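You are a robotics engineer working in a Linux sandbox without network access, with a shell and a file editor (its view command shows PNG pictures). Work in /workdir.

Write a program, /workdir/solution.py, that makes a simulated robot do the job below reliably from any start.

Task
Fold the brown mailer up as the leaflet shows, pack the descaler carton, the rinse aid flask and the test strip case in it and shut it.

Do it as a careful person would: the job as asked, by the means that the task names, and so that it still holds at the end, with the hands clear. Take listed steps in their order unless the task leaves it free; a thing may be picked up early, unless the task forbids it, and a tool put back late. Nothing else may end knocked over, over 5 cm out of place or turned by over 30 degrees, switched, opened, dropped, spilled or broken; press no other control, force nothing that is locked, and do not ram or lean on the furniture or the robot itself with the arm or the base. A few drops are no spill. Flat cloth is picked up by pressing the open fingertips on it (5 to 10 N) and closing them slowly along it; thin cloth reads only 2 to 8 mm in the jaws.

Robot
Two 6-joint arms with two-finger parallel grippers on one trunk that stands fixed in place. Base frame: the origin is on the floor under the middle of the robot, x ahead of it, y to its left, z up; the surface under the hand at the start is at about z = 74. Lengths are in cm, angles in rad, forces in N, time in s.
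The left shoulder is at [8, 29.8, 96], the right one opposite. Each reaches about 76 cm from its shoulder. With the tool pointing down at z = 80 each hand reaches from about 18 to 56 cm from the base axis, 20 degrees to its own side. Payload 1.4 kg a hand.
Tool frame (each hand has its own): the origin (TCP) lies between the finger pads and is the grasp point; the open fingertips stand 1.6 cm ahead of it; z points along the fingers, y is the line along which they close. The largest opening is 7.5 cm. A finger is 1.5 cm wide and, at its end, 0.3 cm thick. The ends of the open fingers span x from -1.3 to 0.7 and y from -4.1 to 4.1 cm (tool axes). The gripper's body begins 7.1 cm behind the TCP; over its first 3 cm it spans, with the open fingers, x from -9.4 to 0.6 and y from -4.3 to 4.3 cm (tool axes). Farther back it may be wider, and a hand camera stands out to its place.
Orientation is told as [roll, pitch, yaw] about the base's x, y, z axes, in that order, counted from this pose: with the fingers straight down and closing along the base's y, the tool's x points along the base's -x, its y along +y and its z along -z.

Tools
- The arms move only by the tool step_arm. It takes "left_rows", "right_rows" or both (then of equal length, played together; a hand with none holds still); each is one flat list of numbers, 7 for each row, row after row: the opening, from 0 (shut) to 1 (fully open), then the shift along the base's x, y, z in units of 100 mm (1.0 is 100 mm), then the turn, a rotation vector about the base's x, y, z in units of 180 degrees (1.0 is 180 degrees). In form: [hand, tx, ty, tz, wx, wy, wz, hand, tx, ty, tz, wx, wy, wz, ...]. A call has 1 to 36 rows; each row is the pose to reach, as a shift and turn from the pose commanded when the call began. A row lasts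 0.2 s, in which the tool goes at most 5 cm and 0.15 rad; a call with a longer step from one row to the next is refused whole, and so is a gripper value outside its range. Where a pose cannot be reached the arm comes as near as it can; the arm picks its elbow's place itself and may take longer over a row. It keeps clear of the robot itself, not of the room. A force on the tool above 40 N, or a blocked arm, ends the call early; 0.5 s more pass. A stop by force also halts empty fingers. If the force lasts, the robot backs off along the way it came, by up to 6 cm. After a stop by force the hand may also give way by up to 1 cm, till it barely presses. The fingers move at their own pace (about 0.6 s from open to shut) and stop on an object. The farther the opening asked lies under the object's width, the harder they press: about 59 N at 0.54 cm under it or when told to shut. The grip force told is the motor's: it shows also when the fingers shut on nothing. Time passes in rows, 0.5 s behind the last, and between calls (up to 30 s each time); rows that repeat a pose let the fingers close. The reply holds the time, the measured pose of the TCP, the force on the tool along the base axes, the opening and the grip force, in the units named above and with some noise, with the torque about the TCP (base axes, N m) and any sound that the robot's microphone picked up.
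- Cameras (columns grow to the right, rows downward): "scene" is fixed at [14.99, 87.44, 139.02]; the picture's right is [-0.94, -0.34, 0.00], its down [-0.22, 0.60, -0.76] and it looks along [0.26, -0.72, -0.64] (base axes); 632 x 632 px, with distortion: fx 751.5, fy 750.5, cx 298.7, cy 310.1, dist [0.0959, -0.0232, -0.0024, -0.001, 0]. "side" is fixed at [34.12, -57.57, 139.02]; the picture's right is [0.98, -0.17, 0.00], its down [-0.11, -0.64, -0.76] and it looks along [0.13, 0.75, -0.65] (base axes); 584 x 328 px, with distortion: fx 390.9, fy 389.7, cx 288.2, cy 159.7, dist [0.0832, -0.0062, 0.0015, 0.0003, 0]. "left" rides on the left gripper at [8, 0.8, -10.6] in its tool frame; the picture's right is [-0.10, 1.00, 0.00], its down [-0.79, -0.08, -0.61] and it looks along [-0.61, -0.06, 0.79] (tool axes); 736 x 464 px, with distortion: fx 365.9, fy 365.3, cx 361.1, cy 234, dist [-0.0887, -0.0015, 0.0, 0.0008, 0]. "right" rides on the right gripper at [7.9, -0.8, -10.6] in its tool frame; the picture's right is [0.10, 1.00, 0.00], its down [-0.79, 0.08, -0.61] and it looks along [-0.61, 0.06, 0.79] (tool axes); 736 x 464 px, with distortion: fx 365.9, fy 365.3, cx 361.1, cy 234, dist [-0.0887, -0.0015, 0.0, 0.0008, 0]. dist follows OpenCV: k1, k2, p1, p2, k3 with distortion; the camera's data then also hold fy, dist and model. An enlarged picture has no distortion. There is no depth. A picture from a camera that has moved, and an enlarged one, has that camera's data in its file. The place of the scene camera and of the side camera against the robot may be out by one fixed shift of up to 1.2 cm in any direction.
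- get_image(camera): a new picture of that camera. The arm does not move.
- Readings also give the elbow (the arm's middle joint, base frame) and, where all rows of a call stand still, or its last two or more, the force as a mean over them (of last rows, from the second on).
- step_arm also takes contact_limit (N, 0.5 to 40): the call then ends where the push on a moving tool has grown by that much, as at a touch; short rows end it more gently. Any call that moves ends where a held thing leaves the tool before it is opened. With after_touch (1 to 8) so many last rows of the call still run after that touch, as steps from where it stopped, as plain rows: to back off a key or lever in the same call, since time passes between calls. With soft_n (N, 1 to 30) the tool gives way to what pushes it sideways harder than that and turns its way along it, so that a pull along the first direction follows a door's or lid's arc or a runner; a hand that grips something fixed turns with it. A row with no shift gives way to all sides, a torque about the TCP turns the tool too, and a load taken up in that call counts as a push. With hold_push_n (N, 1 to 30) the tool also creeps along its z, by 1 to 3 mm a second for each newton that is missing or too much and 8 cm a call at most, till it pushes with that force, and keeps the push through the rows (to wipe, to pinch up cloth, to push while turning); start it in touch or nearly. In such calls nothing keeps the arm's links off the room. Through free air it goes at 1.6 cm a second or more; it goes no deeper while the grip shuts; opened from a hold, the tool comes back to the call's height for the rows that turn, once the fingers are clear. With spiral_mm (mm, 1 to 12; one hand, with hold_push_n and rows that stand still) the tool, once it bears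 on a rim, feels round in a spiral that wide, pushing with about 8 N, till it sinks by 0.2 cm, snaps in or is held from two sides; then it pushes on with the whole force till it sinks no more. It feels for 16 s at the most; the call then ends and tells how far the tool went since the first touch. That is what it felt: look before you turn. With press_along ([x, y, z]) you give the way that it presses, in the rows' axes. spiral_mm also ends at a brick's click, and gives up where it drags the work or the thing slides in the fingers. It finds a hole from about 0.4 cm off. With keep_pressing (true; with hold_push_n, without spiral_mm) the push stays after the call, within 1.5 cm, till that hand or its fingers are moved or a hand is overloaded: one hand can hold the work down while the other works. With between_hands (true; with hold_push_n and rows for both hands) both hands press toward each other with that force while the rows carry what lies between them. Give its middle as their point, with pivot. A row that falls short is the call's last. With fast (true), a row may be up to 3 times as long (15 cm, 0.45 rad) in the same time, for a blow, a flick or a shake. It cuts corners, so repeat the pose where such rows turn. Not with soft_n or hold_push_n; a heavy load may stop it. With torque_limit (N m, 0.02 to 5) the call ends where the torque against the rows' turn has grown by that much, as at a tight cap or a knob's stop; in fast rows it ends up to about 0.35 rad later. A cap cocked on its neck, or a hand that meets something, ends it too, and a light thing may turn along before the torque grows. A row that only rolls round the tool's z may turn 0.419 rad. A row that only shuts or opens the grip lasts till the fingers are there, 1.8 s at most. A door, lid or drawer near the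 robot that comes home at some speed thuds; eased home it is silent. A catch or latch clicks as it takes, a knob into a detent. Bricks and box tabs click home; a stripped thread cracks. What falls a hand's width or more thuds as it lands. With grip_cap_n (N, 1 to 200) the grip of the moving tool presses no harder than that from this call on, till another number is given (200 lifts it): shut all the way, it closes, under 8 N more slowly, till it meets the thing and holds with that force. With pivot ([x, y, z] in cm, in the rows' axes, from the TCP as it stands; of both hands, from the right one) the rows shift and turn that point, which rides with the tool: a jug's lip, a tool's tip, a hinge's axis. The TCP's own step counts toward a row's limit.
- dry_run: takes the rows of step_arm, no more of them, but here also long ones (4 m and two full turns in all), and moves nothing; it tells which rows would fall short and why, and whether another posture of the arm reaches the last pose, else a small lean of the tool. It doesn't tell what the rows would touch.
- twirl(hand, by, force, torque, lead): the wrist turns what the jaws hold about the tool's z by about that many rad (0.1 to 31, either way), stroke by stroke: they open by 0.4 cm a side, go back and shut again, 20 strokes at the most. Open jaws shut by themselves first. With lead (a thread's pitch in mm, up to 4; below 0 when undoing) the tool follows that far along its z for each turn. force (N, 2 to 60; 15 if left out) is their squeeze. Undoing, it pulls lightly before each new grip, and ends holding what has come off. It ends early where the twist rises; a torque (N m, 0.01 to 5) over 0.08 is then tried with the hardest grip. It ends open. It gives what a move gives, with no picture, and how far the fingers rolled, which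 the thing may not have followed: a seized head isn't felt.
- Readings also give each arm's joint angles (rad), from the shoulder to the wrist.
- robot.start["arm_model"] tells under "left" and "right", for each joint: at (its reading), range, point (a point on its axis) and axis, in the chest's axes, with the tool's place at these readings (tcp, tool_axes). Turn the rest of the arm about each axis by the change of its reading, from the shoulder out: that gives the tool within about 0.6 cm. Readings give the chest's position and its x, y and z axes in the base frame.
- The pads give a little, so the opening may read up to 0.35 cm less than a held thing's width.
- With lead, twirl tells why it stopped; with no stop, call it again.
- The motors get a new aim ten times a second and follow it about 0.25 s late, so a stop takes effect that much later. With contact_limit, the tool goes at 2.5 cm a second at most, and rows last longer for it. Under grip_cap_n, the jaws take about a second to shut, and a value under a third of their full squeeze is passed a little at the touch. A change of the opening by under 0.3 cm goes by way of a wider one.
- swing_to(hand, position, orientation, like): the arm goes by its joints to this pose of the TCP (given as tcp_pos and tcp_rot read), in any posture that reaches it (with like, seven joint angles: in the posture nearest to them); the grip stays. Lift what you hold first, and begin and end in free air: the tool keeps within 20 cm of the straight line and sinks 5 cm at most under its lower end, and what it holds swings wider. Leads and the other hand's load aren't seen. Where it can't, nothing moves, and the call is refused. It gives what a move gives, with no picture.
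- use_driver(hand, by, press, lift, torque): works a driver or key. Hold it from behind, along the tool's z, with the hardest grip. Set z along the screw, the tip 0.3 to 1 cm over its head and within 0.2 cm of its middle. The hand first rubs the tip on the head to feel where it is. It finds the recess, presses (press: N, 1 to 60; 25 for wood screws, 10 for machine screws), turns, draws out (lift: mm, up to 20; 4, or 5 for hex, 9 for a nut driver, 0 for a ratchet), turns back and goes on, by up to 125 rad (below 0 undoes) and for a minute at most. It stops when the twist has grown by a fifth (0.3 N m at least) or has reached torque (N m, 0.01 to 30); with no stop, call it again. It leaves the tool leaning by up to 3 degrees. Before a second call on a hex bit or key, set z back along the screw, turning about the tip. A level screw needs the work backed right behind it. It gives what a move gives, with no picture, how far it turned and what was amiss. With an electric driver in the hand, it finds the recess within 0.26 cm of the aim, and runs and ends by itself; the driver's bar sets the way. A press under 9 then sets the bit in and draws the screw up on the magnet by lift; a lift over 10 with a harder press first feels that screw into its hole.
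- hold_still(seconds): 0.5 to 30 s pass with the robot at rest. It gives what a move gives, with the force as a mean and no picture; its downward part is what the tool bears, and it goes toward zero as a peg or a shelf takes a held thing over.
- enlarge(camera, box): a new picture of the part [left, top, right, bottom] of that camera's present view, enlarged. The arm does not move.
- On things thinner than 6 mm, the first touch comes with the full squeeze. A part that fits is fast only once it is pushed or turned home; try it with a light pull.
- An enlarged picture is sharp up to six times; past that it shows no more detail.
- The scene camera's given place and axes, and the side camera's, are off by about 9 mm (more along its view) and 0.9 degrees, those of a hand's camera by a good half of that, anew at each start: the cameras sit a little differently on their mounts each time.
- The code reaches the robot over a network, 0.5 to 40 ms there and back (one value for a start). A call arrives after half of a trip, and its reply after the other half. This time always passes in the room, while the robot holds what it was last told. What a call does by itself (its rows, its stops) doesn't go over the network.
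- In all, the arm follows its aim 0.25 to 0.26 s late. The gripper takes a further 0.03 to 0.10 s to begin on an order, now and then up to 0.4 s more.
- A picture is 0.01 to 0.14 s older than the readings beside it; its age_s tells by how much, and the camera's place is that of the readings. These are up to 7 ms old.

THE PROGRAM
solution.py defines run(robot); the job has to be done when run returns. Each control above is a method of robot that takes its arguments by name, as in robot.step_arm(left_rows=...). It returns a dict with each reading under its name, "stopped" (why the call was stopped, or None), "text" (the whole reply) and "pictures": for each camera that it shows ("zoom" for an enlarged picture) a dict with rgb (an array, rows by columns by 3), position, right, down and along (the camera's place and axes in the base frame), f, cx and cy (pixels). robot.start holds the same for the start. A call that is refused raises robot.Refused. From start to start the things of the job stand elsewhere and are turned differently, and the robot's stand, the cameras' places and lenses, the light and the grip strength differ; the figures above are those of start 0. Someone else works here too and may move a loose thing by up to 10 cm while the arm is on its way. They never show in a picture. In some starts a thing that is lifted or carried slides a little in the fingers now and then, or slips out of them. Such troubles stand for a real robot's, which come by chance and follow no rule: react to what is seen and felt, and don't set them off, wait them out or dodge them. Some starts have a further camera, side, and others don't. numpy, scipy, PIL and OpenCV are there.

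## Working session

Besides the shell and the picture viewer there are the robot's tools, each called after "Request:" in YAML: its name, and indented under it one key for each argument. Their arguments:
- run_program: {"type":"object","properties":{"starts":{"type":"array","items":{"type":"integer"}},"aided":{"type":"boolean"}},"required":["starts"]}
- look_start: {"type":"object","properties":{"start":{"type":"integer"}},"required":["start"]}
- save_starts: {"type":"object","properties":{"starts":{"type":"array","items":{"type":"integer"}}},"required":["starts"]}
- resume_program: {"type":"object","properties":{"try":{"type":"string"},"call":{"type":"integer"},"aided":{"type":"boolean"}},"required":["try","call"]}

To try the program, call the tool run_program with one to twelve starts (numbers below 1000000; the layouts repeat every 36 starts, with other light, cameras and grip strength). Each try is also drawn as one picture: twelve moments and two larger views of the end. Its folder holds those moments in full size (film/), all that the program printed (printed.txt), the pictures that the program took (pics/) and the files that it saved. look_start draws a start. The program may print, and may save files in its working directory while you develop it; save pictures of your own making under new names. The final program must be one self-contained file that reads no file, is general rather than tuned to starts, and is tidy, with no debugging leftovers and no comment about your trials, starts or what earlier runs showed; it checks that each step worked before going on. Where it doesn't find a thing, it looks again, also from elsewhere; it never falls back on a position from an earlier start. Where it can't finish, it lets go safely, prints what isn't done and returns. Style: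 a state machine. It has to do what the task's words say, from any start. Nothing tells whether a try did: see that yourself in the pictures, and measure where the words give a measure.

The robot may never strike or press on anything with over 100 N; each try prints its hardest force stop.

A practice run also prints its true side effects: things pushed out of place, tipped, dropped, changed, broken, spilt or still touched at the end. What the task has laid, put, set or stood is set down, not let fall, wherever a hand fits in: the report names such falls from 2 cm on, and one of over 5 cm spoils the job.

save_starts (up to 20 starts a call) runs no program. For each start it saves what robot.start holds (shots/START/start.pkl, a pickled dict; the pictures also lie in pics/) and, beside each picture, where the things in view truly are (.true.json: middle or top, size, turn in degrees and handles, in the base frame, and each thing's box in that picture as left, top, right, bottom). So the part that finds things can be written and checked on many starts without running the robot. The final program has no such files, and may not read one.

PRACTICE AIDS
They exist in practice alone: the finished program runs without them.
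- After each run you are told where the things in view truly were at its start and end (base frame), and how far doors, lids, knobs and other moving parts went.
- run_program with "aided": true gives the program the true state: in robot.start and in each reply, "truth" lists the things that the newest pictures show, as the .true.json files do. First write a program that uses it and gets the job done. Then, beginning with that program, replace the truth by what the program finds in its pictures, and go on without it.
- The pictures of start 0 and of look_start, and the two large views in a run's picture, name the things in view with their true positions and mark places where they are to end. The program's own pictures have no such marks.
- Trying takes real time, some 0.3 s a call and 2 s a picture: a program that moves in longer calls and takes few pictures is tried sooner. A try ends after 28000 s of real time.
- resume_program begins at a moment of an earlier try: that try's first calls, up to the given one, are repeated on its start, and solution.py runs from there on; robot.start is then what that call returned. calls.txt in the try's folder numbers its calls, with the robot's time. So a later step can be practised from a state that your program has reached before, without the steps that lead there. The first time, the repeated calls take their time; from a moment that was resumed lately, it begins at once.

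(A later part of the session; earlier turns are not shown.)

```bash
cd /workdir; F() { grep -v "off (" | sed 's/lfe[0-9-]* //; s/rfe[0-9-]* //' | cut -c1-${1:-130}; }; echo == 5 wings; dev/lg 075_start5 | sed -n '/STATE fold right wing/,/STATE pry left/p' | F | head -34;  echo == 5 pack; dev/lg 075_start5 | sed -n '/STATE drag/,$p' | grep -v "look\|off (" | F | head -32
```

```text
== 5 wings
105 t 178 STATE fold right wing
107 t 182 look begin>approach:208 (39.1 -0.7 -91) F78 rw9 cpu 0.1
108 t 184 begin>descend:208 l e[0 -0.2 -0.3] F[0 1 2] w7.49
113 t 189 fold>hold:208 l e[0.3 0.5 0.4] F[-1 -2 22] w7.48
115 t 192 look begin>approach:209 (39.2 -0.7 -91) F78 rw9 cpu 0.1
116 t 194 begin>descend:209 r e[-0.1 0.1 0 ] F[0 1 2] w0.01
117 t 196 fold:212 r e[0.2 -0.2 -0.3] F[5 -3 1] w0.01
118 t 197 fold>follow:213 r e[-0.1 0 0.8] F[6 1 -1] w0.01
119 t 198 fold>follow:213 r e[2.5 1.3 0.7] F[0 0 -1] w0.01
120 t 199 fold>follow:213 r e[1.5 1 0.4] F[-1 0 -1] w0.01
121 t 200 fold>follow:213 r e[0.2 0.5 0.6] F[0 -1 -2] w0.01
122 t 200 fold>follow:213 r e[-0.2 0.3 0.4] F[0 -1 -1] w0.01
123 t 201 fold>follow:213 r e[-0.5 0 0 ] F[1 0 -2] w0.01
124 t 202 fold>follow:213 r e[-0.4 0.1 0.1] F[1 -3 -0] w0.01
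125 t 203 fold>follow:213 r e[-0.3 0 -0.1] F[1 -4 -1] w0.01
126 t 203 fold>follow:213 r e[-0.3 -0.2 -0.6] F[2 -5 1] w0.01
127 t 204 fold>follow:213 r e[-0.3 0.1 0.2] F[1 -5 1] w0.01
128 t 205 fold>follow:213 r e[-0.4 0.1 0.3] F[2 -5 1] w0.01
129 t 206 fold>follow:213 r e[-0.4 0.1 0.3] F[1 -3 1] w0.01
130 t 206 fold>follow:213 r e[-0.7 0.2 0.7] F[1 -4 1] w0.01
131 t 207 fold>follow:213 r e[-0.8 0.3 0.9] F[2 -4 1] w0.01
132 t 208 fold>follow:213 r e[-1.1 0.2 0.9] F[3 -5 2] w0.01
133 t 208 fold>follow:213 r e[-0.7 0 0.7] F[2 -4 0] w0.01
134 t 215 wait 6
135 t 218 fold>let_go:215 r e[-0.1 -0.1 0.5] F[-1 4 -0] w4.56
136 t 221 fold>let_go:216 l e[0.1 -0.2 0.9] F[0 0 -2] w7.49
136 t 221 STATE inspect
140 t 227 look inspect:56 (39.0 -0.5 -91) F78 rw9 cpu 0.4
140 t 227 STATE fold right wing
142 t 231 look begin>approach:208 (39.1 -0.7 -91) F78 rw10 cpu 0.1
143 t 233 begin>descend:208 l e[0.1 -0.1 0 ] F[0 1 1] w7.49
147 t 238 fold>hold:208 l e[0.3 0.6 0.4] F[0 -3 22] w7.48
149 t 241 look begin>approach:209 (39.3 -0.7 -91) F78 rw10 cpu 0.1
150 t 242 begin>descend:209 r e[0.1 0.2 0 ] F[0 -1 2] w0.00
== 5 pack
533 t 905 STATE drag test strip case
536 t 911 drag>over_item:374 r e[-0.1 -0.2 -0.3] F[-1 -6 1] w3.05
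538 t 913 drag>over_item:374 r e[0 -0.1 -0.5] F[0 1 2] w3.05
540 t 917 drag:376 r e[-0.3 -0.5 0 ] F[1 3 -1] w3.05 | case[50.1, -35.8, 74.8] y80 t0 carton[43.2, -37.8, 74.9] y51 t0
541 t 919 drag>let_go:378 r e[-0.2 0.4 0.8] F[0 0 -1] w3.05
541 t 919 STATE inspect
544 t 922 item test strip case 49.6 -36.2 95 true [50.0, -35.8, 74.8]
544 t 922 STATE pack test strip case
546 t 927 SETBACK
546 t 927 STATE recover
546 t 927 STATE inspect
549 t 932 STATE pack test strip case
552 t 937 pick>over_item:387 r e[0 0.3 0.2] F[1 1 2] w7.48
554 t 939 pick>over_item:387 r e[-0.2 0 -1.2] F[0 0 6] w7.48
559 t 945 pack>pick:387 r e[0.1 0.8 -1 ] F[-1 1 15] w3.32 | case[50.9, -36.0, 74.8] y83 t0 carton[43.9, -37.8, 74.9] y48 t0
559 t 945 SETBACK
559 t 945 STATE recover
560 t 948 recover>set_down:36 r e[-0.1 0 0.5] F[0 0 -1] w4.21 | case[51.2, -36.0, 74.8] y84 t0
560 t 948 STATE inspect
563 t 950 item test strip case 50.7 -36.6 95 true [51.2, -36.0, 74.8]
563 t 950 STATE pack test strip case
566 t 957 pick>over_item:387 r e[0.1 0.2 0.6] F[0 1 1] w7.52
568 t 959 pick>over_item:387 r e[0 0.1 -1.2] F[-1 -2 6] w7.52
573 t 965 pack>pick:387 r e[0.2 0.9 -1.1] F[0 -1 11] w3.31 | case[52.0, -36.0, 74.8] y86 t0 carton[44.8, -37.5, 74.9] y42 t0
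573 t 965 SETBACK
573 t 965 STATE recover
574 t 968 recover>set_down:36 r e[0 -0.3 0.5] F[0 -1 -2] w4.21
574 t 968 STATE inspect
577 t 973 item test strip case 51.7 -36.9 95 true [52.0, -36.0, 74.8]
577 t 973 STATE pack test strip case
580 t 981 pick>over_item:387 r e[0.1 0.2 0.2] F[-1 0 1] w7.50
582 t 982 pick>over_item:387 r e[-0.1 0 -1.2] F[-1 1 7] w7.50
```

```bash
cd /workdir; wc -l src/*; cat src/i_job.py
```

```text
   302 src/a_geo.py
   145 src/b_kin.py
   433 src/c_eye.py
   111 src/d_cal.py
   192 src/e_arm.py
   338 src/f_moves.py
   275 src/g_plan.py
   185 src/h_crew.py
   487 src/i_job.py
  2468 total

# ------------------------------------------------------------- state machine

SEARCH = (((30, 30, 98), (42, 38)), ((36, 26, 100), (60, 26)), ((24, 36, 102), (30, 42)), ((34, 14, 100), (52, 8)),
          ((24, 18, 102), (28, 18)))
STANDING = {'front': 72, 'right wing': 86, 'left wing': 86, 'back': 62}
VISITS = {'inspect': 150, 'recover': 25, 'carry': 12, 'pry': 7}
ITEM_GRIP = 25
PINCH = 10
SIDE_SHAPES = list(product((0, 18, 36, 52, 66), (0, 12, 28, 48, 68, 90, 112, 135)))
LID_SHAPES = ([(lid, tuck) for lid in (4, 16) for tuck in (0, 20, 40, 62)] + [(lid, 66) for lid in range(28, 130, 10)]
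              + [(120, 35), (150, 106), (160, 102), (170, 94), (181, 86)])


def lone(name, angles):
    return [{name: angle} for angle in angles]


def side_shape(side, outer, bend):
    top = max(0, bend - 30) * 0.55
    return {side + ' outer': outer, side + ' top': top, side + ' inner': bend - top}


class Job(Crew):
    """The states.  Each is a method that returns the next state, or nothing to have the work inspected."""

    def __init__(self, robot):
        super().__init__(robot)
        self.table = self.flat_room = None
        self.items, self.shifts, self.packed, self.locked = {}, Counter(), [], set()
        self.visits, self.upset = Counter(), False

    def work(self, state=('survey',)):
        while state != ('done',):
            self.visits[state] += 1
            if self.visits[state] > VISITS.get(state[0], 5):
                return self.give_up(state)
            state = self.step(state)
        print('The mailer is packed and shut.')

    def step(self, state):
        try:
            return getattr(self, state[0])(*state[1:]) or ('inspect',)
        except Setback as setback:
            print(f'{" ".join(state)}: {setback}')
            return 'recover',

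    def recover(self):
        """Gets both hands off the work."""
        self.upset = True
        if self.laden:
            self.set_down(self.laden)
        for hand in reversed(list(self.releases)):
            self.back_off(hand)
        return ('survey',) if self.table is None else None

    def give_up(self, state):
        try:
            self.recover()
            if self.mailer:
                self.park_both()
        except Setback as setback:
            print(setback)
        left = [name for name in ITEMS if name not in self.packed]
        print(f'Not done: the step "{" ".join(state)}" keeps failing.', f'Not packed: {", ".join(left)}.' * bool(left),
              'The mailer is not shut.')

    def inspect(self):
        """Looks at the work with both hands and names the next state."""
        self.park_both()
        doubted = self.loose_creases() if self.upset else ()
        if not self.look(HANDS, 1.5, doubted):
            for hand in HANDS:
                self.park(hand, LOOKOUTS[1 + self.visits['recover',] % 3:])
            if not self.look(HANDS, 3, doubted):
                raise Setback('the mailer is not seen clearly')
        self.upset = False
        self.note_items(self.views, [name for name in ITEMS if name not in self.packed])
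        return self.next_state()

    def loose_creases(self):
        """The creases that a mishap may have bent."""
        parts = [side + part for side in HANDS if side not in self.locked for part in (' outer', ' inner', ' front ear', ' back ear')]
        return ['front', 'back'] * (not self.locked) + parts + ['left wing', 'right wing'] * (self.mailer.lid < LID_LIES)

    def next_state(self):
        mailer = self.mailer
        if len(self.packed) == len(ITEMS):
            return self.shutting()
        for name in ITEMS:
            if name not in self.items and name not in self.packed:
                return 'find', name
        for name, frame in self.items.items():
            if len(self.locked) < 2 and in_the_way(name, frame, self.needed_room() + (0, 2.6, 99)[min(self.shifts[name], 2)]):
                return 'shift', name
        if mailer['back'] < 10:
            if not mailer.frame.near(self.table.flat_place, 2.5, 7):
                return self.raising(first_flap(mailer)) or ('carry',)
            return self.raising('right wing') or self.raising('left wing') or ('crank',)
        if mailer['back'] < STANDING['back'] and max(mailer['left back ear'], mailer['right back ear']) < 45:
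            return 'crank',
        if not mailer.frame.near(BUILDING_PLACE, 2.2, 6):
            return 'carry',
        if not self.locked and self.raising('front'):
            return self.raising('front')
        for side in ('right', 'left'):
            if mailer[side + ' outer'] < 20 and min(mailer[side + ' front ear'], mailer[side + ' back ear']) < 70:
                return 'twist_ears', side
        for side in ('right', 'left'):
            if side not in self.locked:
                return ('pry', side + ' inner') if mailer[side + ' top'] + mailer[side + ' inner'] < LIFTED else ('roll', side)
        return 'pack', next(name for name in ITEMS if name not in self.packed)

    def needed_room(self):
        return self.flat_room if self.mailer['back'] < 10 else room_while_building(self.mailer)

    def shutting(self):
        """The state that takes the lid further toward shut."""
        mailer = self.mailer
        if mailer.lid > 175:
            return 'done',
        if mailer.lid > 135 and mailer['tuck'] > 80:
            return 'press_lid',
        if mailer.lid > LID_LIES:
            return ('tuck_in',) if mailer.lid > LID_STANDS + 4 else ('raise_lid',)
        if not mailer.frame.near(SHUTTING_PLACE, 3, 8):
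            return 'carry',
        return ('crease_tuck',) if mailer['tuck'] < 54 else ('raise_lid',)

    def raising(self, flap):
        """The state that takes a flap further toward standing, if it does not stand."""
        if self.mailer[flap] < STANDING[flap]:
            return ('pry' if self.mailer[flap] < LIFTED else 'fold'), flap
        return None

    def survey(self):
        """Finds the blank and the items, and measures the errors of the arms and their cameras against the blank."""
        for hand in HANDS:
            self.restart(hand, self.width(hand))
        views = [self.view(camera) for camera in ('scene', *HANDS)]
        for hand, view in zip(HANDS, views[1:]):
            self.calibration.fingers[hand] = fit_fingers(hand, [view])
            self.calibration.mounts[hand] = self.calibration.fingers[hand][0]
        fit = Fit(views, Mailer(find_blank(views)[0]), (2, 2, 4), np.zeros(len(NAMES)), (1, 1, 1, 2, 2, 3))
        fit.refine((16, 12, 9, 6, 4))
        self.mailer = fit.mailer()
        self.calibration.sightings, views = [], views[:1]
        for hand in HANDS:
            self.park(OTHER[hand], LOOKOUTS[2:])
            views += self.sight_blank(hand)
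        self.mailer = Mailer(self.calibration.solve(self.mailer.frame))
        for hand in HANDS:
            self.relax(hand)
        for view in views[1:]:
            view.place, view.axes = self.calibration.camera(view.hand, view.joints)
        self.park_both()
        self.note_items(views[1:])
        for name in ITEMS:
            views += [] if name in self.items else self.search(name)
        self.table = Table(views, self.mailer.outline() + [item_corners(name, frame) for name, frame in self.items.items()])
        self.flat_room = self.table.room_while_flat(self.mailer, first_flap(self.mailer))

    def sight_blank(self, hand):
        """Takes pictures of the blank from several sides for the calibration."""
        views = []
        for pose in plan_sightings(hand, self.mailer.frame.points((0, 5, 0))):
            if self.route(hand, pose):
                self.reach(hand, pose)
                view = self.view(hand)
                fit = Fit([view], self.mailer, np.zeros(3), np.zeros(len(NAMES)), (2, 2, 1, 3, 3, 5))
                fit.align(Fit.CAMERAS + np.array([0, 1, 2, 5]), (2, 2, 1, 4))
                fit.refine()
                if fit.share() > 0.7:
                    self.calibration.add(hand, view.joints, fit)
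                    views.append(view)
        if len(views) < 4:
            raise Setback(f'the {hand} hand has seen too little of the blank')
        return views

    def note_items(self, views, names=ITEMS):
        """Notes the items that the views show well, if they are new or have been moved."""
        for name in names:
            frame, quality = max((find_item(view, name) for view in views), key=lambda sighting: sighting[1])
            if quality > 0.55 and (name not in self.items or norm(frame.origin - self.items[name].origin) > 2):
                self.items[name] = frame

    def find(self, name):
        """Finds an item again that was moved or has slipped; it may have fallen into the box."""
        if self.locked:
            middle = self.mailer.frame.origin
            self.reach('right', gazing(middle + vec(-5, -4, 23), middle))
            if shows_inside(self.view('right'), name, self.mailer.frame):
                return self.packed.append(name)
        self.search(name)

    def search(self, name):
        """Looks over the table till an item is seen; returns the views that it took."""
        views = []
        for hand, ((x, y, z), (far, aside)) in product(HANDS if name.endswith('flask') else HANDS[::-1], SEARCH):
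            k = -SIGN[hand]
            pose = gazing(vec(x, k * y, z), vec(far, k * aside, TABLE))
            if ease(hand, [pose])[0] > 0 and self.route(hand, pose):
                self.reach(hand, pose)
                views.append(self.view(hand))
                self.note_items(views[-1:], [each for each in ITEMS if each not in self.items and each not in self.packed])
            if name in self.items:
                return views
        raise Setback(f'the {name} is nowhere to be seen')

    def pry(self, flap):
        """Bends a flat flap so far that its edge stays off the table."""
        _, hand, move, _ = plan_prying(self.mailer, flap)
        self.begin(hand, move)
        self.expect({flap: 12}, *lone(flap, (0, 6, 18, 24)))
        self.do(hand, move['press'], step=0.4, hold=1)
        self.arm[hand].cap = 13
        self.do(hand, move['close'], hold=4)
        self.do(hand, move['lift'], step=2, hold=8)
        self.let_go(hand, move['leave'])

    def fold(self, flap):
        """Folds the front wall or a wing well past square, so that it stays standing."""
        (_, hand, move, swept), holder = plan_wedging(self.mailer, flap)
        self.hold(holder.hand, holder.move)
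        self.begin(hand, move)
        ears = {side + ' front ear': -7 for side in HANDS}
        self.expect({flap: 87, **ears} if flap == 'front' else {flap: 102}, *lone(flap, range(0, 112, 8)))
        self.do(hand, move['meet'], step=0.5, hold=1)
        self.follow(hand, move['fold'] + move['fold'][-1:])
        self.wait(10 if flap == 'front' else 6)
        self.let_go(hand, move['back'] + move['leave'])
        self.let_go(holder.hand)

    def carry(self):
        """Takes the mailer by a standing flap to the place where the next steps are done."""
        goal = BUILDING_PLACE if self.mailer['back'] > 10 else self.table.flat_place
        goal = SHUTTING_PLACE if len(self.packed) == len(ITEMS) else goal
        (_, hand, move, _), frames = plan_carrying(self.mailer, carrying_frames(self.mailer, goal, self.table.far))
        self.go_over(hand, move, self.mailer.frame)
        self.park(OTHER[hand], avoid=ease(hand, [frame.pose(move['shut'][0]) for frame in frames])[1])
        self.begin(hand, move)
        self.shut_on(hand, move['shut'])
        grip = move['shut'][0]
        self.play({hand: [frame.pose(grip.raised(0.4)) for frame in [self.mailer.frame] + frames[1:]] + [frames[-1].pose(grip)]},
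                  swing=7.4, hold=1)
        self.mailer = self.mailer.moved(frames[-1])
        self.settle(hand)
        self.let_go(hand, move['leave'])

    def crank(self):
        """Folds the back wall."""
        (_, hand, move, _), holder = plan_cranking(self.mailer)
        self.hold(holder.hand, holder.move)
        self.begin(hand, move)
        self.shut_on(hand, move['shut'])
        self.expect({'back': 77, 'lid': -84, 'left back ear': -12, 'right back ear': -12},
                    *({'back': angle, 'lid': -angle * 1.1} for angle in range(0, 90, 10)))
        self.do(hand, move['fold'], step=1)
        self.wait(10)
        self.do(hand, move['back'], step=1)
        self.let_go(hand, move['leave'])
        self.let_go(holder.hand)

    def twist_ears(self, side):
        """Turns the two ears of one side in."""
        k = SIGN[side]
        self.hold(OTHER[side], holding((-k * 20.5, 0), -k * X, -10))
        for j, wall in ((1, 'back'), (-1, 'front')):
            ear = f'{side} {wall} ear'
            if self.mailer[ear] < 70:
                move = ear_twisting(k, j, self.mailer[wall], self.mailer[ear])
                self.begin(side, move)
                self.shut_on(side, move['shut'])
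                self.expect({ear: 90}, *lone(ear, range(0, 110, 12)))
                self.do(side, move['fold'], swing=7.4)
                self.wait(6.5 + 1.5 * j)
                self.do(side, move['back'], swing=7.4)
                self.let_go(side, move['leave'])
        self.let_go(OTHER[side])

    def roll(self, side):
        """Rolls a side wall over the ears and presses its tabs into the slots."""
        k, other, clicks = SIGN[side], OTHER[side], self.clicks
        if other in self.locked:
            self.hold(other, wall_gripping(-k, 0, 4, SIDE_LEAN, 12))
        else:
            self.hold(other, propping(-k, self.mailer['back'], self.mailer[other + ' back ear']))
            self.expect({'back': PROPPED})
        move = side_rolling(k, self.mailer[side + ' outer'], self.mailer[side + ' top'] + self.mailer[side + ' inner'])
        self.begin(side, move)
        self.expect(side_shape(side, 90, 180), *(side_shape(side, *shape) for shape in SIDE_SHAPES))
        self.do(side, move['meet'], step=0.5, hold=1)
        self.do(side, move['sweep'] + move['bend'], step=1)
        if self.error(side)[2] < -1.3:
            raise Setback(f'the {side} inner wall does not go down')
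        self.do(side, move['press'], step=1)
        self.wait(6)
        self.do(side, move['upright'])
        self.lock(side, move['leave'])
        if self.clicks > clicks:
            self.locked.add(side)
        self.let_go(other)

    def lock(self, side, leave):
        """Squeezes a rolled wall and draws it down; if its tabs do not click, presses on its top."""
        clicks, lock, seat = self.clicks, side_locking(SIGN[side], 14), side_seating(SIGN[side])
        self.do(side, lock['shut'], hold=2)
        if not 0.6 < self.width(side) < 1.7:
            raise Setback(f'the {side} wall is not in the jaws')
        self.arm[side].cap = 12
        self.do(side, lock['loosen'], hold=2)
        self.do(side, lock['slide'], step=0.3)
        self.do(side, lock['open'], step=1.5)
        self.arm[side].cap = FULL_GRIP
        self.do(side, leave, step=1.5)
        if self.clicks == clicks and self.look([side]) and self.mailer[side + ' outer'] > 80:
            self.do(side, seat['over'] + seat['down'], hold=2, free=True)
            self.settle(side)
            self.do(side, seat['press'], step=0.4, hold=2)
            self.do(side, seat['leave'], hold=1)
        self.releases.pop(side)

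    def over_item(self, name, hand, move):
        """Takes the hand down to an item, with a look from above and one from close by; returns the item's frame."""
        planned = self.items.pop(name)
        self.go_over(hand, move, planned)
        frame = follow_item(self.view(hand), name, planned)
        if frame is None:
            raise Setback(f'the {name} is not under the hand')
        for path, step in ((move['near'], 2), (move['down'], 0.6)):
            self.items[name] = frame
            if not frame.near(planned, 3, 15):
                raise Setback(f'the {name} lies elsewhere now')
            self.releases[hand] = frame.poses(move['over'])
            self.play({hand: frame.poses([move['near'][0]] + path)}, step=step, hold=1, free=True)
            if path is move['near']:
                frame = follow_item(self.view(hand), name, frame) or frame
        self.settle(hand)
        return frame

    def pick(self, name, hand, move):
        grip = self.over_item(name, hand, move).pose(move['shut'][0])
        self.arm[hand].cap = ITEM_GRIP
        self.play({hand: [grip]}, hold=6)
        self.laden = hand
        del self.items[name]
        self.check_load(name, hand)
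        self.play({hand: [grip.raised(3.2)]}, step=1.2)
        self.check_load(name, hand)

    def check_load(self, name, hand):
        if abs(self.width(hand) - ITEMS[name][0][1]) > 0.9:
            raise Setback(f'the {name} is not in the jaws')

    def set_down(self, hand):
        """Lowers what the jaws hold till it bears on something, and lets go."""
        while self.width(hand) > 1 and self.goal(hand).place[2] > TABLE + 1.3:
            if self.bearing(hand) or self.error(hand)[2] < -0.35:
                break
            self.play({hand: [self.goal(hand).raised(-0.4)]})
        pose = self.goal(hand).raised(max(0, -self.error(hand)[2])).opened(min(FULL_WIDTH, self.width(hand) + 0.9))
        self.arm[hand].cap, self.laden = FULL_GRIP, None
        self.releases.pop(hand, None)
        self.play({hand: [pose] * 4 + [pose.raised(max(7, TABLE + 11.5 - pose.place[2]))]}, step=1.5)

    def shift(self, name):
        """Puts an item where it is out of the way and can be packed from."""
        frame, room = self.items[name], self.needed_room()
        others = [item_rim(other, place) for other, place in self.items.items() if other != name]
        grips = plan_picking(name, frame, self.mailer)
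        if not grips:
            return 'drag', name
        plan = plan_shifting(name, frame, grips, self.table, room, others)
        if plan:
            (_, hand, move, _), spot = plan
            self.pick(name, hand, move)
            grip = spot.pose(move['shut'][0])
            self.reach(hand, grip.raised(3.2))
            self.check_load(name, hand)
            self.play({hand: [grip.raised(0.5)]}, step=0.6, hold=1, free=True)
            self.items[name] = spot
            self.shifts[name] += 1
            self.set_down(hand)
        else:
            self.shifts[name] += 1

    def drag(self, name):
        """Pulls an item nearer that lies too far off to be gripped."""
        _, hand, move, _ = plan_dragging(name, self.items[name], self.mailer)
        frame = self.over_item(name, hand, move)
        del self.items[name]
        self.play({hand: frame.poses(move['pull'])}, step=1.2)
        self.releases[hand] = frame.poses(move['leave'])
        self.let_go(hand)

    def pack(self, name):
        """Lays an item in the box, on those that are there already."""
        floor = CARD + sum(ITEMS[each][0][2] for each in self.packed)
        plans = plan_packing(name, self.items[name], self.mailer, floor)
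        if not plans:
            return 'shift', name
        (_, hand, move, _), (_, _, laying, _) = plans[0]
        self.pick(name, hand, move)
        self.go_over(hand, {'over': laying['beside'] + laying['over']}, self.mailer.frame)
        self.check_load(name, hand)
        self.do(hand, laying['over'], step=2, hold=1, free=True)
        self.settle(hand)
        self.check_load(name, hand)
        self.do(hand, laying['down'], step=0.6, hold=1, free=True)
        self.set_down(hand)
        if shows_inside(self.view(hand), name, self.mailer.frame):
            self.packed.append(name)

    def expect_lid(self, lid, tuck):
        wall = self.mailer['back']
        self.expect({'lid': lid - wall, 'tuck': tuck}, *({'lid': lid - wall, 'tuck': tuck} for lid, tuck in LID_SHAPES))

    def begin_at_lid(self, make, what):
        """Begins a move of the left hand that is made to fit the lid as it stands at the last look; returns its lean and the move."""
        lean, move = plan_lid(self.mailer, make, what)
        self.approach('left', move)
        move = make(self.mailer['back'], self.mailer.lid, self.mailer['tuck'], lean)
        self.descend('left', move)
        return lean, move

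    def crease_tuck(self):
        """Bends the tuck flap, so that a fingertip can get behind it."""
        _, move = self.begin_at_lid(tuck_creasing, 'bend the tuck flap')
        self.shut_on('left', move['shut'])
        self.expect_lid(16, 64)
        self.do('left', move['fold'], step=1.2, swing=7.4)
        self.wait(8)
        self.do('left', move['back'], step=1.2, swing=7.4)
        self.let_go('left', move['leave'])

    def pinch_corner(self):
        """Pinches the tuck flap against the wings; returns the hand's lean and its move."""
        lean, move = self.begin_at_lid(corner_pinching, 'pinch the lid')
        self.expect_lid(88, 66)
        self.arm['left'].cap = PINCH
        self.follow('left', move['fold'])
        if norm(self.error('left')) > 1.5:
            raise Setback('the fingers are not astride the lid')
        self.do('left', move['shut'], hold=5)
        return lean, move

    def raise_lid(self):
        """Swings the lid so far forward that it stays standing."""
        if self.mailer.lid < LID_LIES:
            self.hold('right', wall_gripping(1, -2.3, 4.9, 42, 7))
        _, move = self.pinch_corner()
        if 'right' in self.releases:
            self.let_go('right')
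        self.park('right')
        self.follow('left', move['swing'], lid_hinge(self.mailer['back']))
        self.let_go('left', move['leave'])

    def tuck_in(self):
        """Swings the pinched lid till the tuck flap is inside the front wall, and presses it shut."""
        lean, move = self.pinch_corner()
        self.follow('left', self.pinching(move['swing']), lid_hinge(self.mailer['back']))
        move = lid_pressing(self.mailer['back'], TUCKED_IN, max(3, self.width('left')), lean)
        self.follow('left', move['lift'])
        self.press_home(move)

    def pinching(self, path):
        """The poses of a path, for as long as the pinch holds; the jaws follow it up only if the wings have stopped them."""
        width = 2.6 if self.width('left') > path[0].width + 0.15 else path[0].width
        for pose in path:
            if self.width('left') < 3.3:
                raise Setback('the pinch has slipped')
            yield pose.opened(width)

    def press_lid(self):
        """Presses home a lid whose tuck flap is in already."""
        _, move = self.begin_at_lid(lambda wall, lid, _, lean: lid_pressing(wall, lid, 3, lean), 'press the lid')
        self.press_home(move)

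    def press_home(self, move):
        self.expect_lid(181, 86)
        self.do('left', move['press'], step=0.5)
        self.wait(10)
        self.let_go('left', move['leave'])


def run(robot):
    Job(robot).work()
```

```bash
cd /workdir; cat src/f_moves.py
```

```text
# --------------------------------------------------------------------- moves
# A move is a dict of named paths in the mailer's frame.  It begins with 'over', a
# pose in free air from which the hand looks once more, and ends with 'leave'.
# k is +1 for the right side and -1 for the left.

# For each flap that is lifted from the table: a point on its crease, the way to its
# free edge, its length and the crease's stiffness in N m per rad.
FLAPS = {
    'front': (vec(0, -HALF_DEPTH, 0), -Y, WALL, 0.38),
    'right wing': (vec(8.72, 18.3, 0), X, 6.0, 0.19),
    'left wing': (vec(-8.72, 18.3, 0), -X, 6.0, 0.19),
    'right inner': (vec(17.41, 0, 0), X, 6.89, 0.2),
    'left inner': (vec(-17.41, 0, 0), -X, 6.89, 0.2),
}
SIDE_LEAN = 22
PROPPED = 87
LOWEST_SLOPE = 27
LID_LIES = 45
LID_STANDS = 75
TUCKED_IN = 163
CRANK_HOLD = (-5.5, -2.4)


def key_poses(move):
    return [path[i] for path in move.values() for i in sorted({0, len(path) // 2, len(path) - 1})]


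def crease_moment(stiffness, angle):
    return stiffness * (0.47 * angle + 5) * DEG


def gazing(place, target):
    """The pose at a place from which the hand's camera has a clear view of a target."""
    axes = DOWN
    for _ in range(3):
        sight = target - (place + axes @ vec(8, 0, -10.6))
        axes = aim(sight, Z) @ turn(Y, 21)
    return Pose(place, axes, FULL_WIDTH)


def holding(spot, tail, lean, width=FULL_WIDTH, push=25, brace=0 * X):
    """Fingertips pin a flat panel to the table; `brace` slants the push."""
    def at(up, force=0):
        return tips_at(vec(*spot, CARD + up), -Z, tail, width, force * (brace - Z), lean=lean)

    return {'over': [at(9)], 'down': [at(0.8)], 'press': [at(0, 3), at(0, 3), at(0, push)], 'leave': [at(0), at(1.5), at(10)]}


def prying(flap, along, tail, lean, top):
    """One fingertip pins a flap near its crease and the other scrapes up to its edge; then the hand tips it up."""
    hinge, outward, length, _ = FLAPS[flap]
    inset = max(length + 0.7 - FULL_WIDTH, -0.5)
    wide = length + 0.7 - inset
    pin = hinge + along * cross(Z, outward) + inset * outward + CARD * Z

    def at(angle, width, up=0.0, push=0, on_edge=0.0):
        force = push * (0.22 * sin(lean) * tail - Z)
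        pose = tips_at(pin + up * Z, -way(outward, angle + 90), tail, width, force, -outward, lean)
        pose.torque += cross(0.07 * outward, -on_edge * Z)
        return pose

    def pinched(angle, on_edge):
        span = length - inset * cos(angle)
        return at(angle, span, 0, 21, on_edge).opened(span - 1)

    return {'over': [at(-2, wide, 6)],
            'down': [at(-2, wide, 0.9)],
            'press': [at(-2, wide, 0, 3), at(-2.3, wide, 0, 21, 2)],
            'close': [pinched(-2.3, 2)],
            'lift': [pinched(angle, -angle / 20) for angle in np.linspace(0, top, 5)[1:]],
            'leave': [at(top, FULL_WIDTH, 0, 21), at(top, FULL_WIDTH, 0.3, 2), at(top - 4, FULL_WIDTH, 2),
                      at(top / 2, FULL_WIDTH, 6)]}


def wedging(flap, along, tail, lean, tilt, rest, top):
    """A finger goes under a flap's raised edge, lifts it and pushes it over to the angle `top`."""
    hinge, outward, length, stiffness = FLAPS[flap]
    shut = tilt > 22
    hinge = hinge + along * cross(Z, outward) + 0.3 * shut * outward
    radius, full, slope = length - 1.2, 0.0 if shut else FULL_WIDTH, 90 - tilt

    def on_face(angle, radius, width, force=(0, 0, 0)):
        point = hinge + radius * way(outward, angle) + CARD / 2 * (Z + way(outward, angle - 90) * min(1, angle / 60))
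        return tips_at(point, -way(outward, slope), tail, width, force, outward, lean)

    def at(angle):
        push = crease_moment(stiffness, angle) * 100 / (length if angle < slope else radius)
        inward = np.interp(angle, (30, 70, 100, 140), (5.5, 3, 2.5, 1))
        force = (push * way(outward, angle + 90) - inward * way(outward, angle)) * (angle > rest - 3)
        width = np.interp(angle, (20, 80), (full, 0.4 * full))
        if angle >= slope:
            return on_face(angle, radius, width, force)
        bite = np.interp(angle, (35, 70), (length * sin(10) - 0.3, 1.2))
        point = hinge + CARD / 2 * Z + length * way(outward, angle) - bite * way(outward, slope - 12 * shut)
        return tips_at(point, -way(outward, slope), tail, width, force, outward, lean)

    start = max(rest, 11)
    beside = on_face(0, length + 1, full).raised(0.55) if rest < 22 else at(start).shifted(1.5 * outward)
    return {'over': [beside.raised(6)],
            'down': [beside],
            'meet': [at(start).loaded(), at(start)],
            'fold': [at(angle) for angle in np.linspace(start, top, int((top - start) / 11) + 2)[1:]],
            'back': [at(angle) for angle in np.linspace(top, 98, 4)[1:]] + [at(88).loaded()],
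            'leave': [at(88).drawn(6.5).opened(4.5)]}


def gripping(point, fingers, tail, lean, width=4.0):
    """The jaws come down on either side of a standing panel and shut on it."""
    grip = tips_at(point, fingers, tail, lean=lean)
    return {'over': [grip.drawn(6.5).opened(width)], 'down': [grip.opened(width)], 'shut': [grip],
            'leave': [grip, grip.opened(3), grip.opened(3), grip.drawn(6.5).opened(3)]}


def flap_gripping(mailer, flap, along, angle, end, lean):
    """The jaws near the edge of a standing flap, as if it stood at this angle; the tail points to one end of its crease."""
    hinge, outward, length, _ = FLAPS[flap]
    local, i, across = mailer.moved(Frame(0, 0, 0)), INDEX[flap], cross(Z, outward)
    point = local.origins[i] + local.axes[i] @ (hinge + along * across + (length - 2.4) * outward) - TABLE * Z
    axes = local.folded({flap: angle}).axes[i]
    return gripping(point, -axes @ outward, axes @ across * end, lean)


def cranking(lean):
    """The hand carries the level lid up and forward by its right wing, which folds the back wall."""
    stem = way(X, 95)
    move = gripping(vec(8.72, 16.3, CARD / 2) + 2.0 * stem, -stem, Y, lean, 4.5)
    lid_crease = vec(0, HALF_DEPTH + WALL, CARD / 2)

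    def at(wall, lid, down, effort):
        top = lid_hinge(wall)
        pose = move['shut'][0].turned(turn(X, lid), lid_crease, top - lid_crease)
        force = 9.0 * effort * way(Y, wall + 90) - down * way(Y, wall)
        about_holder = (CRANK_HOLD[0] - 8.72) / 100 * force[1]
        return pose.loaded(force, at=top + 8.72 * X, torque=vec(-0.29 * effort, 0, about_holder))

    last = at(86, 4, 0, 0)
    move.update(
        fold=[at(*stage) for stage in ((15, 0, 0, 0.3), (30, 0, 0, 0.48), (50, 0, 0, 0.7), (70, 0, 2, 0.9), (90, 0, 4, 1),
                                       (110, 3, 5, 1.05), (125, 6, 5, 1.1), (136, 9, 4, 1.12), (145, 11, 3, 1.17))],
        back=[at(*stage) for stage in ((132, 10, 3, 0.75), (118, 8, 2, 0.5), (104, 6, 1, 0.3), (88, 4, 0, 0.1))],
        leave=[last.opened(3.75), last.opened(3.75), last.drawn(7).opened(3.75)])
    return move


def ear_pose(k, j, wall, ear, lean, width=0.0, radius=3.4, height=4.6, facing=None):
    """The jaws astride an ear from above; j is +1 for the back wall and -1 for the front."""
    def along(wall, ear):
        return k * X * cos(ear) + way(j * Y, wall + 90) * sin(ear)

    point = vec(k * 9.49, j * HALF_DEPTH, CARD / 2) + radius * along(wall, ear) + height * way(j * Y, wall)
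    upright = max(wall, 84)
    return tips_at(point, -way(j * Y, upright), -j * along(upright, ear if facing is None else facing), width, lean=lean)


def ear_twisting(k, j, wall, rest):
    """The hand grips an ear from above and turns it well past square."""
    top, lean, start, width = (149, 30, max(rest, 0), 3.4) if j > 0 else (155, 0, max(rest, 22), 4.6)

    def at(ear, effort):
        return ear_pose(k, j, 89, ear, lean).loaded(torque=j * k * -effort * crease_moment(0.128, ear) * way(j * Y, 89))

    first = ear_pose(k, j, wall, rest, lean, width, 3.2, facing=start).shifted(0.2 * (j < 0) * (rest < 22) * -Y)
    free = ear_pose(k, j, 89, 92, lean, 1.9)
    return {'over': [first.raised(7)],
            'down': [first],
            'shut': [ear_pose(k, j, max(wall, 82), start + 8, lean, width) for width in (2.25, 0)],
            'fold': [at(ear, 1) for ear in np.linspace(start + 20, top, 12)],
            'back': [at(ear, (ear - 90) / 70) for ear in np.linspace(top, 92, 6)[1:]],
            'leave': [free, free, free.raised(7)]}


def propping(k, wall, ear):
    """The hand holds a back ear and turns it so that the back wall stands upright."""
    grip = ear_pose(k, 1, wall, ear, SIDE_LEAN, height=4.4)
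    held = grip.turned(turn(X, PROPPED - wall), vec(0, HALF_DEPTH, CARD / 2))
    free = held.opened(2.25)
    return {'over': [grip.opened(3).raised(7)], 'down': [grip.opened(3)], 'shut': [grip],
            'press': [held, held.loaded(-14 * Z)], 'leave': [held, free, free, free.raised(8)]}


def wall_gripping(k, y, height, lean, push):
    """The hand grips a finished side wall and presses it to the table."""
    move = gripping(vec(k * 9.48, y, height), -Z, Y, lean, 3.0)
    grip = move['shut'][0]
    move['press'] = [grip.loaded(-push * Z, at=vec(k * 9.48, y, height))]
    return move


def fork(k, x, z, tilt, width, inward=0, down=0):
    """The tip of the outer finger at (x, z), with the hand tilted outward, bearing on the side wall's top."""
    pose = tips_at(vec(k * x, -0.4, z), -way(k * X, 90 - tilt), Y, width, jaw=k * X, lean=SIDE_LEAN)
    return pose.loaded(vec(-k * inward, 0, -down), at=vec(k * 9.4, -0.4, 7))


def side_rolling(k, outer, bend):
    """The fingers lift a side wall by its edge, push it upright, sweep its inner half in over the ears and press its top down.

    `outer` is the angle of the outer wall and `bend` that between it and the inner wall.
    """
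    outward = k * X

    def edge(outer, bend):
        return (vec(k * 10.12, -0.4, CARD / 2) + WALL * way(outward, outer) + 0.68 * way(outward, outer + bend / 2)
                + 6.89 * way(outward, outer + bend) + CARD / 2 * way(outward, outer + bend - 90))

    def lifting(outer, more, preload):
        force = 1.0 * way(outward, outer + bend + more + 90) - preload * way(outward, outer + (bend + more) / 2)
        bite = np.interp(bend, (12, 40), (0.9, 1.8)) * way(outward, max(70, outer + bend + more))
        return tips_at(edge(outer, bend + more) - bite, -way(outward, 58), Y, 0, force, lean=SIDE_LEAN)

    def leading(x, z, inward=0, down=0):
        return fork(k, x + 3 * cos(45), z - 3 * sin(45), 45, 3, inward, down)

    if outer > 16:
        start = meet = leading(max(18, k * edge(outer, bend)[0] + 1.5), 6.5)
        lift = []
    else:
        meet = lifting(0, 0, 2.5)
        start = meet.shifted(1.4 * outward - 0.1 * Z)
        lift = [lifting(*stage) for stage in ((4, 12, 2), (12, 19, 1), (22, 22, 0.7), (33, 23, 0.5), (46, 22, 0.5))]
    return {'over': [start.raised(6)],
            'down': [start],
            'meet': [meet],
            'sweep': lift + [leading(*stage) for stage in (
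                (18, 7), (15, 7.3, 1.5), (12, 8.7, 2), (9.3, 8.8, 3, 0.5), (8.5, 8.4, 5, 4), (7.9, 7.9, 4, 6))],
            'bend': [fork(k, 10, z, 45, 3, 2, down) for z, down in ((5, 8), (4.2, 10))],
            'press': [fork(k, 10, z, 45, 3, 2, down) for z, down in ((3.5, 14), (3.4, 17))],
            'upright': [fork(k, 10, 3.6, 24, 3.2, 1, 2), fork(k, 10.6, 2.8, -8, 3.2)],
            'leave': [fork(k, 11, 2.4, 0, 2.8), fork(k, 11, 9.5, 0, 2.8)]}


def side_locking(k, push):
    """The jaws shut on a rolled side wall and slide down it till its tabs snap into the slots."""
    def at(x, z, down=0, width=0.0):
        return fork(k, x, z, -8, 1.6, 0, down).opened(width)

    return {'shut': [at(10.6, 2.8, 4)], 'loosen': [at(10.6, 2.6, 7)], 'slide': [at(10.7, 1.7, push)],
            'open': [at(10.7, 1.7, 0, width) for width in np.linspace(0.6, 2.3, 9)]}


def side_seating(k):
    """Shut fingertips press a side wall's top home."""
    def at(z, push=0):
        return tips_at(vec(k * 9.3, -0.4, z), -Z, Y, 0, -push * Z, lean=SIDE_LEAN)

    return {'over': [at(10)], 'down': [at(8.2)], 'press': [at(7.5, 3), at(7.3, 17)], 'leave': [at(7.3), at(12)]}


def item_grip(name, end, lean, skew=0, along=0):
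    """In an item's own frame, the jaws across it; the gripper's long side points to the given end."""
    size = ITEMS[name][0]
    grip = tips_at(vec(-end * (along + lean / 25), 0, size[2] - 1.25), -Z, turn(Z, skew) @ X * end, lean=max(lean, 0))
    grip = grip.turned(turn(grip.axes[:, 1], -min(lean, 0)), grip.place + 1.3 * grip.axes[:, 2])
    wide = grip.opened(FULL_WIDTH)
    return {'over': [wide.drawn(4).raised(3.2)], 'near': [wide.raised(2.2)], 'down': [wide], 'shut': [grip]}


def dragging(name, toward, slope, distance):
    """In an item's own frame, two fingertips reach behind it and pull it in the given direction."""
    behind = np.abs(toward) @ ITEMS[name][0] / 2 + 1.9
    hook = tips_at(-behind * toward + 0.6 * Z, -way(toward, slope), Z, 3.0)
    pulled = hook.shifted(distance * toward)
    return {'over': [hook.shifted(2 * toward + 6 * Z)], 'near': [hook.raised(3)], 'down': [hook],
            'pull': [hook.toward(pulled, 0.5), pulled], 'leave': [pulled.shifted(-toward + Z), pulled.raised(7)]}


def lid_hinge(wall):
    return vec(0, HALF_DEPTH, CARD / 2) + WALL * way(Y, wall)


def lid_point(wall, lid, tuck=0, radius=0, out=0):
    """A point on the tuck flap, or with a radius below 0 on the lid; `lid` is the lid's angle to the table."""
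    return lid_hinge(wall) + LID_DEPTH * way(Y, lid) + radius * way(Y, lid + tuck) + out * way(Y, lid + tuck - 90)


def tuck_creasing(wall, rest, tuck_rest, lean):
    """The jaws take the tuck flap by its free edge and bend it well past square."""
    def at(lid, tuck, width=0.0, effort=0.0):
        pose = tips_at(lid_point(wall, lid, tuck, 3.7), -way(Y, max(LOWEST_SLOPE, lid + tuck)), X, width, lean=lean)
        return pose.loaded(-0.6 * effort * way(Y, lid + 90), at=lid_point(wall, lid), torque=0.2 * effort * X)

    first, last = at(rest, tuck_rest, 5), at(max(rest, 17), 64, 3)
    before = first.shifted(4.5 * way(Y, rest + tuck_rest))
    return {'over': [before.raised(4)],
            'down': [before, first],
            'shut': [at(rest + 3, max(tuck_rest, 10), 2.5), at(rest + 5, max(tuck_rest, 17))],
            'fold': [at(*stage) for stage in ((16, 45, 0, 0.7), (21, 67, 0, 0.9), (24, 90, 0, 1), (26, 113, 0, 1.1))],
            'back': [at(22, 88, 0, 0.5), last.opened(0)],
            'leave': [last, last, last.drawn(6)]}


def corner_pinching(wall, rest, tuck_rest, lean):
    """One fingertip bends the tuck flap in till it meets the wings and the other closes on the lid behind it.

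    Held so, a standing lid is swung till the flap is inside the front wall, and a lying one till it will stand.
    """
    def at(lid, tuck, spare, effort, out=CARD / 2):
        slope = max(LOWEST_SLOPE, lid + max(tuck, 88) / 2 - 90)
        point, back, outside = lid_point(wall, lid, tuck, 4.6, out), way(Y, slope - 90), way(Y, lid - 90)
        span = (lid_point(wall, lid, out=CARD / 2) - point) @ outside / max(0.05, back @ outside)
        pose = tips_at(point, -way(Y, slope), X, min(FULL_WIDTH, span + spare), jaw=-back, lean=lean)
        return pose.loaded(effort * push(lid, point), at=point)

    def push(lid, point):
        """A force at a point that bends the lid's crease and keeps the fingers on the corner."""
        lever = (point - lid_hinge(wall)) * (0, 1, 1)
        moment, inward = np.interp(lid - rest, (0, 25, 140), (3, 11, 16)), np.interp(lid, (110, TUCKED_IN), (4, 0.5))
        return (moment * cross(X, lever) / norm(lever) - inward * lever) / norm(lever)

    def swung(lid):
        pose = pinch.turned(turn(X, lid - top), lid_hinge(wall))
        tips = pose.place + 1.6 * pose.axes[:, 2]
        return pose.loaded(push(lid, tips), at=tips)

    top, end = np.clip(rest + 25, 68, 134), TUCKED_IN if rest > LID_STANDS else 140
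    first, pinch = at(rest, tuck_rest, 1.5, 0, 1.0), at(top, 115, 0, 1).opened(4.3)
    stages = zip((0.3, 0.58, 0.82, 1), (1.2, 1.2, 0.9, 0.5)) if rest < LID_LIES else zip((0.7, 1, 1, 1), (0.5, 0.1, 0, 0))
    free = swung(100).loaded().opened(FULL_WIDTH)
    return {'over': [first.drawn(5)],
            'down': [first],
            'fold': [at(rest + (top - rest) * part, tuck_rest + (112 - tuck_rest) * more, spare, more)
                     for (part, spare), more in zip(stages, (0.22, 0.5, 0.76, 1))],
            'shut': [pinch],
            'swing': [swung(lid) for lid in np.linspace(top, end, int((end - top) / 15) + 2)[1:]],
            'leave': [swung(120).loaded(), free, free.drawn(7)]}


def lid_pressing(wall, rest, pinch, lean):
    """From a pinch of this width, the finger on the tuck flap lifts off and the one on the lid presses it home."""
    def at(lid, slope, width, push, out=CARD / 2):
        point = lid_point(wall, lid, 0, -0.93 * pinch, out)
        return tips_at(point, -way(Y, slope), X, width, -push * Z, Y, lean)

    return {'over': [at(rest, 90, FULL_WIDTH, 0, 6)],
            'down': [at(rest, 90, FULL_WIDTH, 0, 1)],
            'lift': [at(rest + 3, 116, pinch + 0.6, 4), at(rest + 6, 102, pinch + 1.2, 5), at(rest + 9, 90, pinch + 2.5, 5)],
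            'press': [at(175, 90, FULL_WIDTH, 6), at(180, 90, FULL_WIDTH, 8), at(181, 90, FULL_WIDTH, 11)],
            'leave': [at(180, 90, FULL_WIDTH, 0, out) for out in (0.3, 2, 8)]}
```

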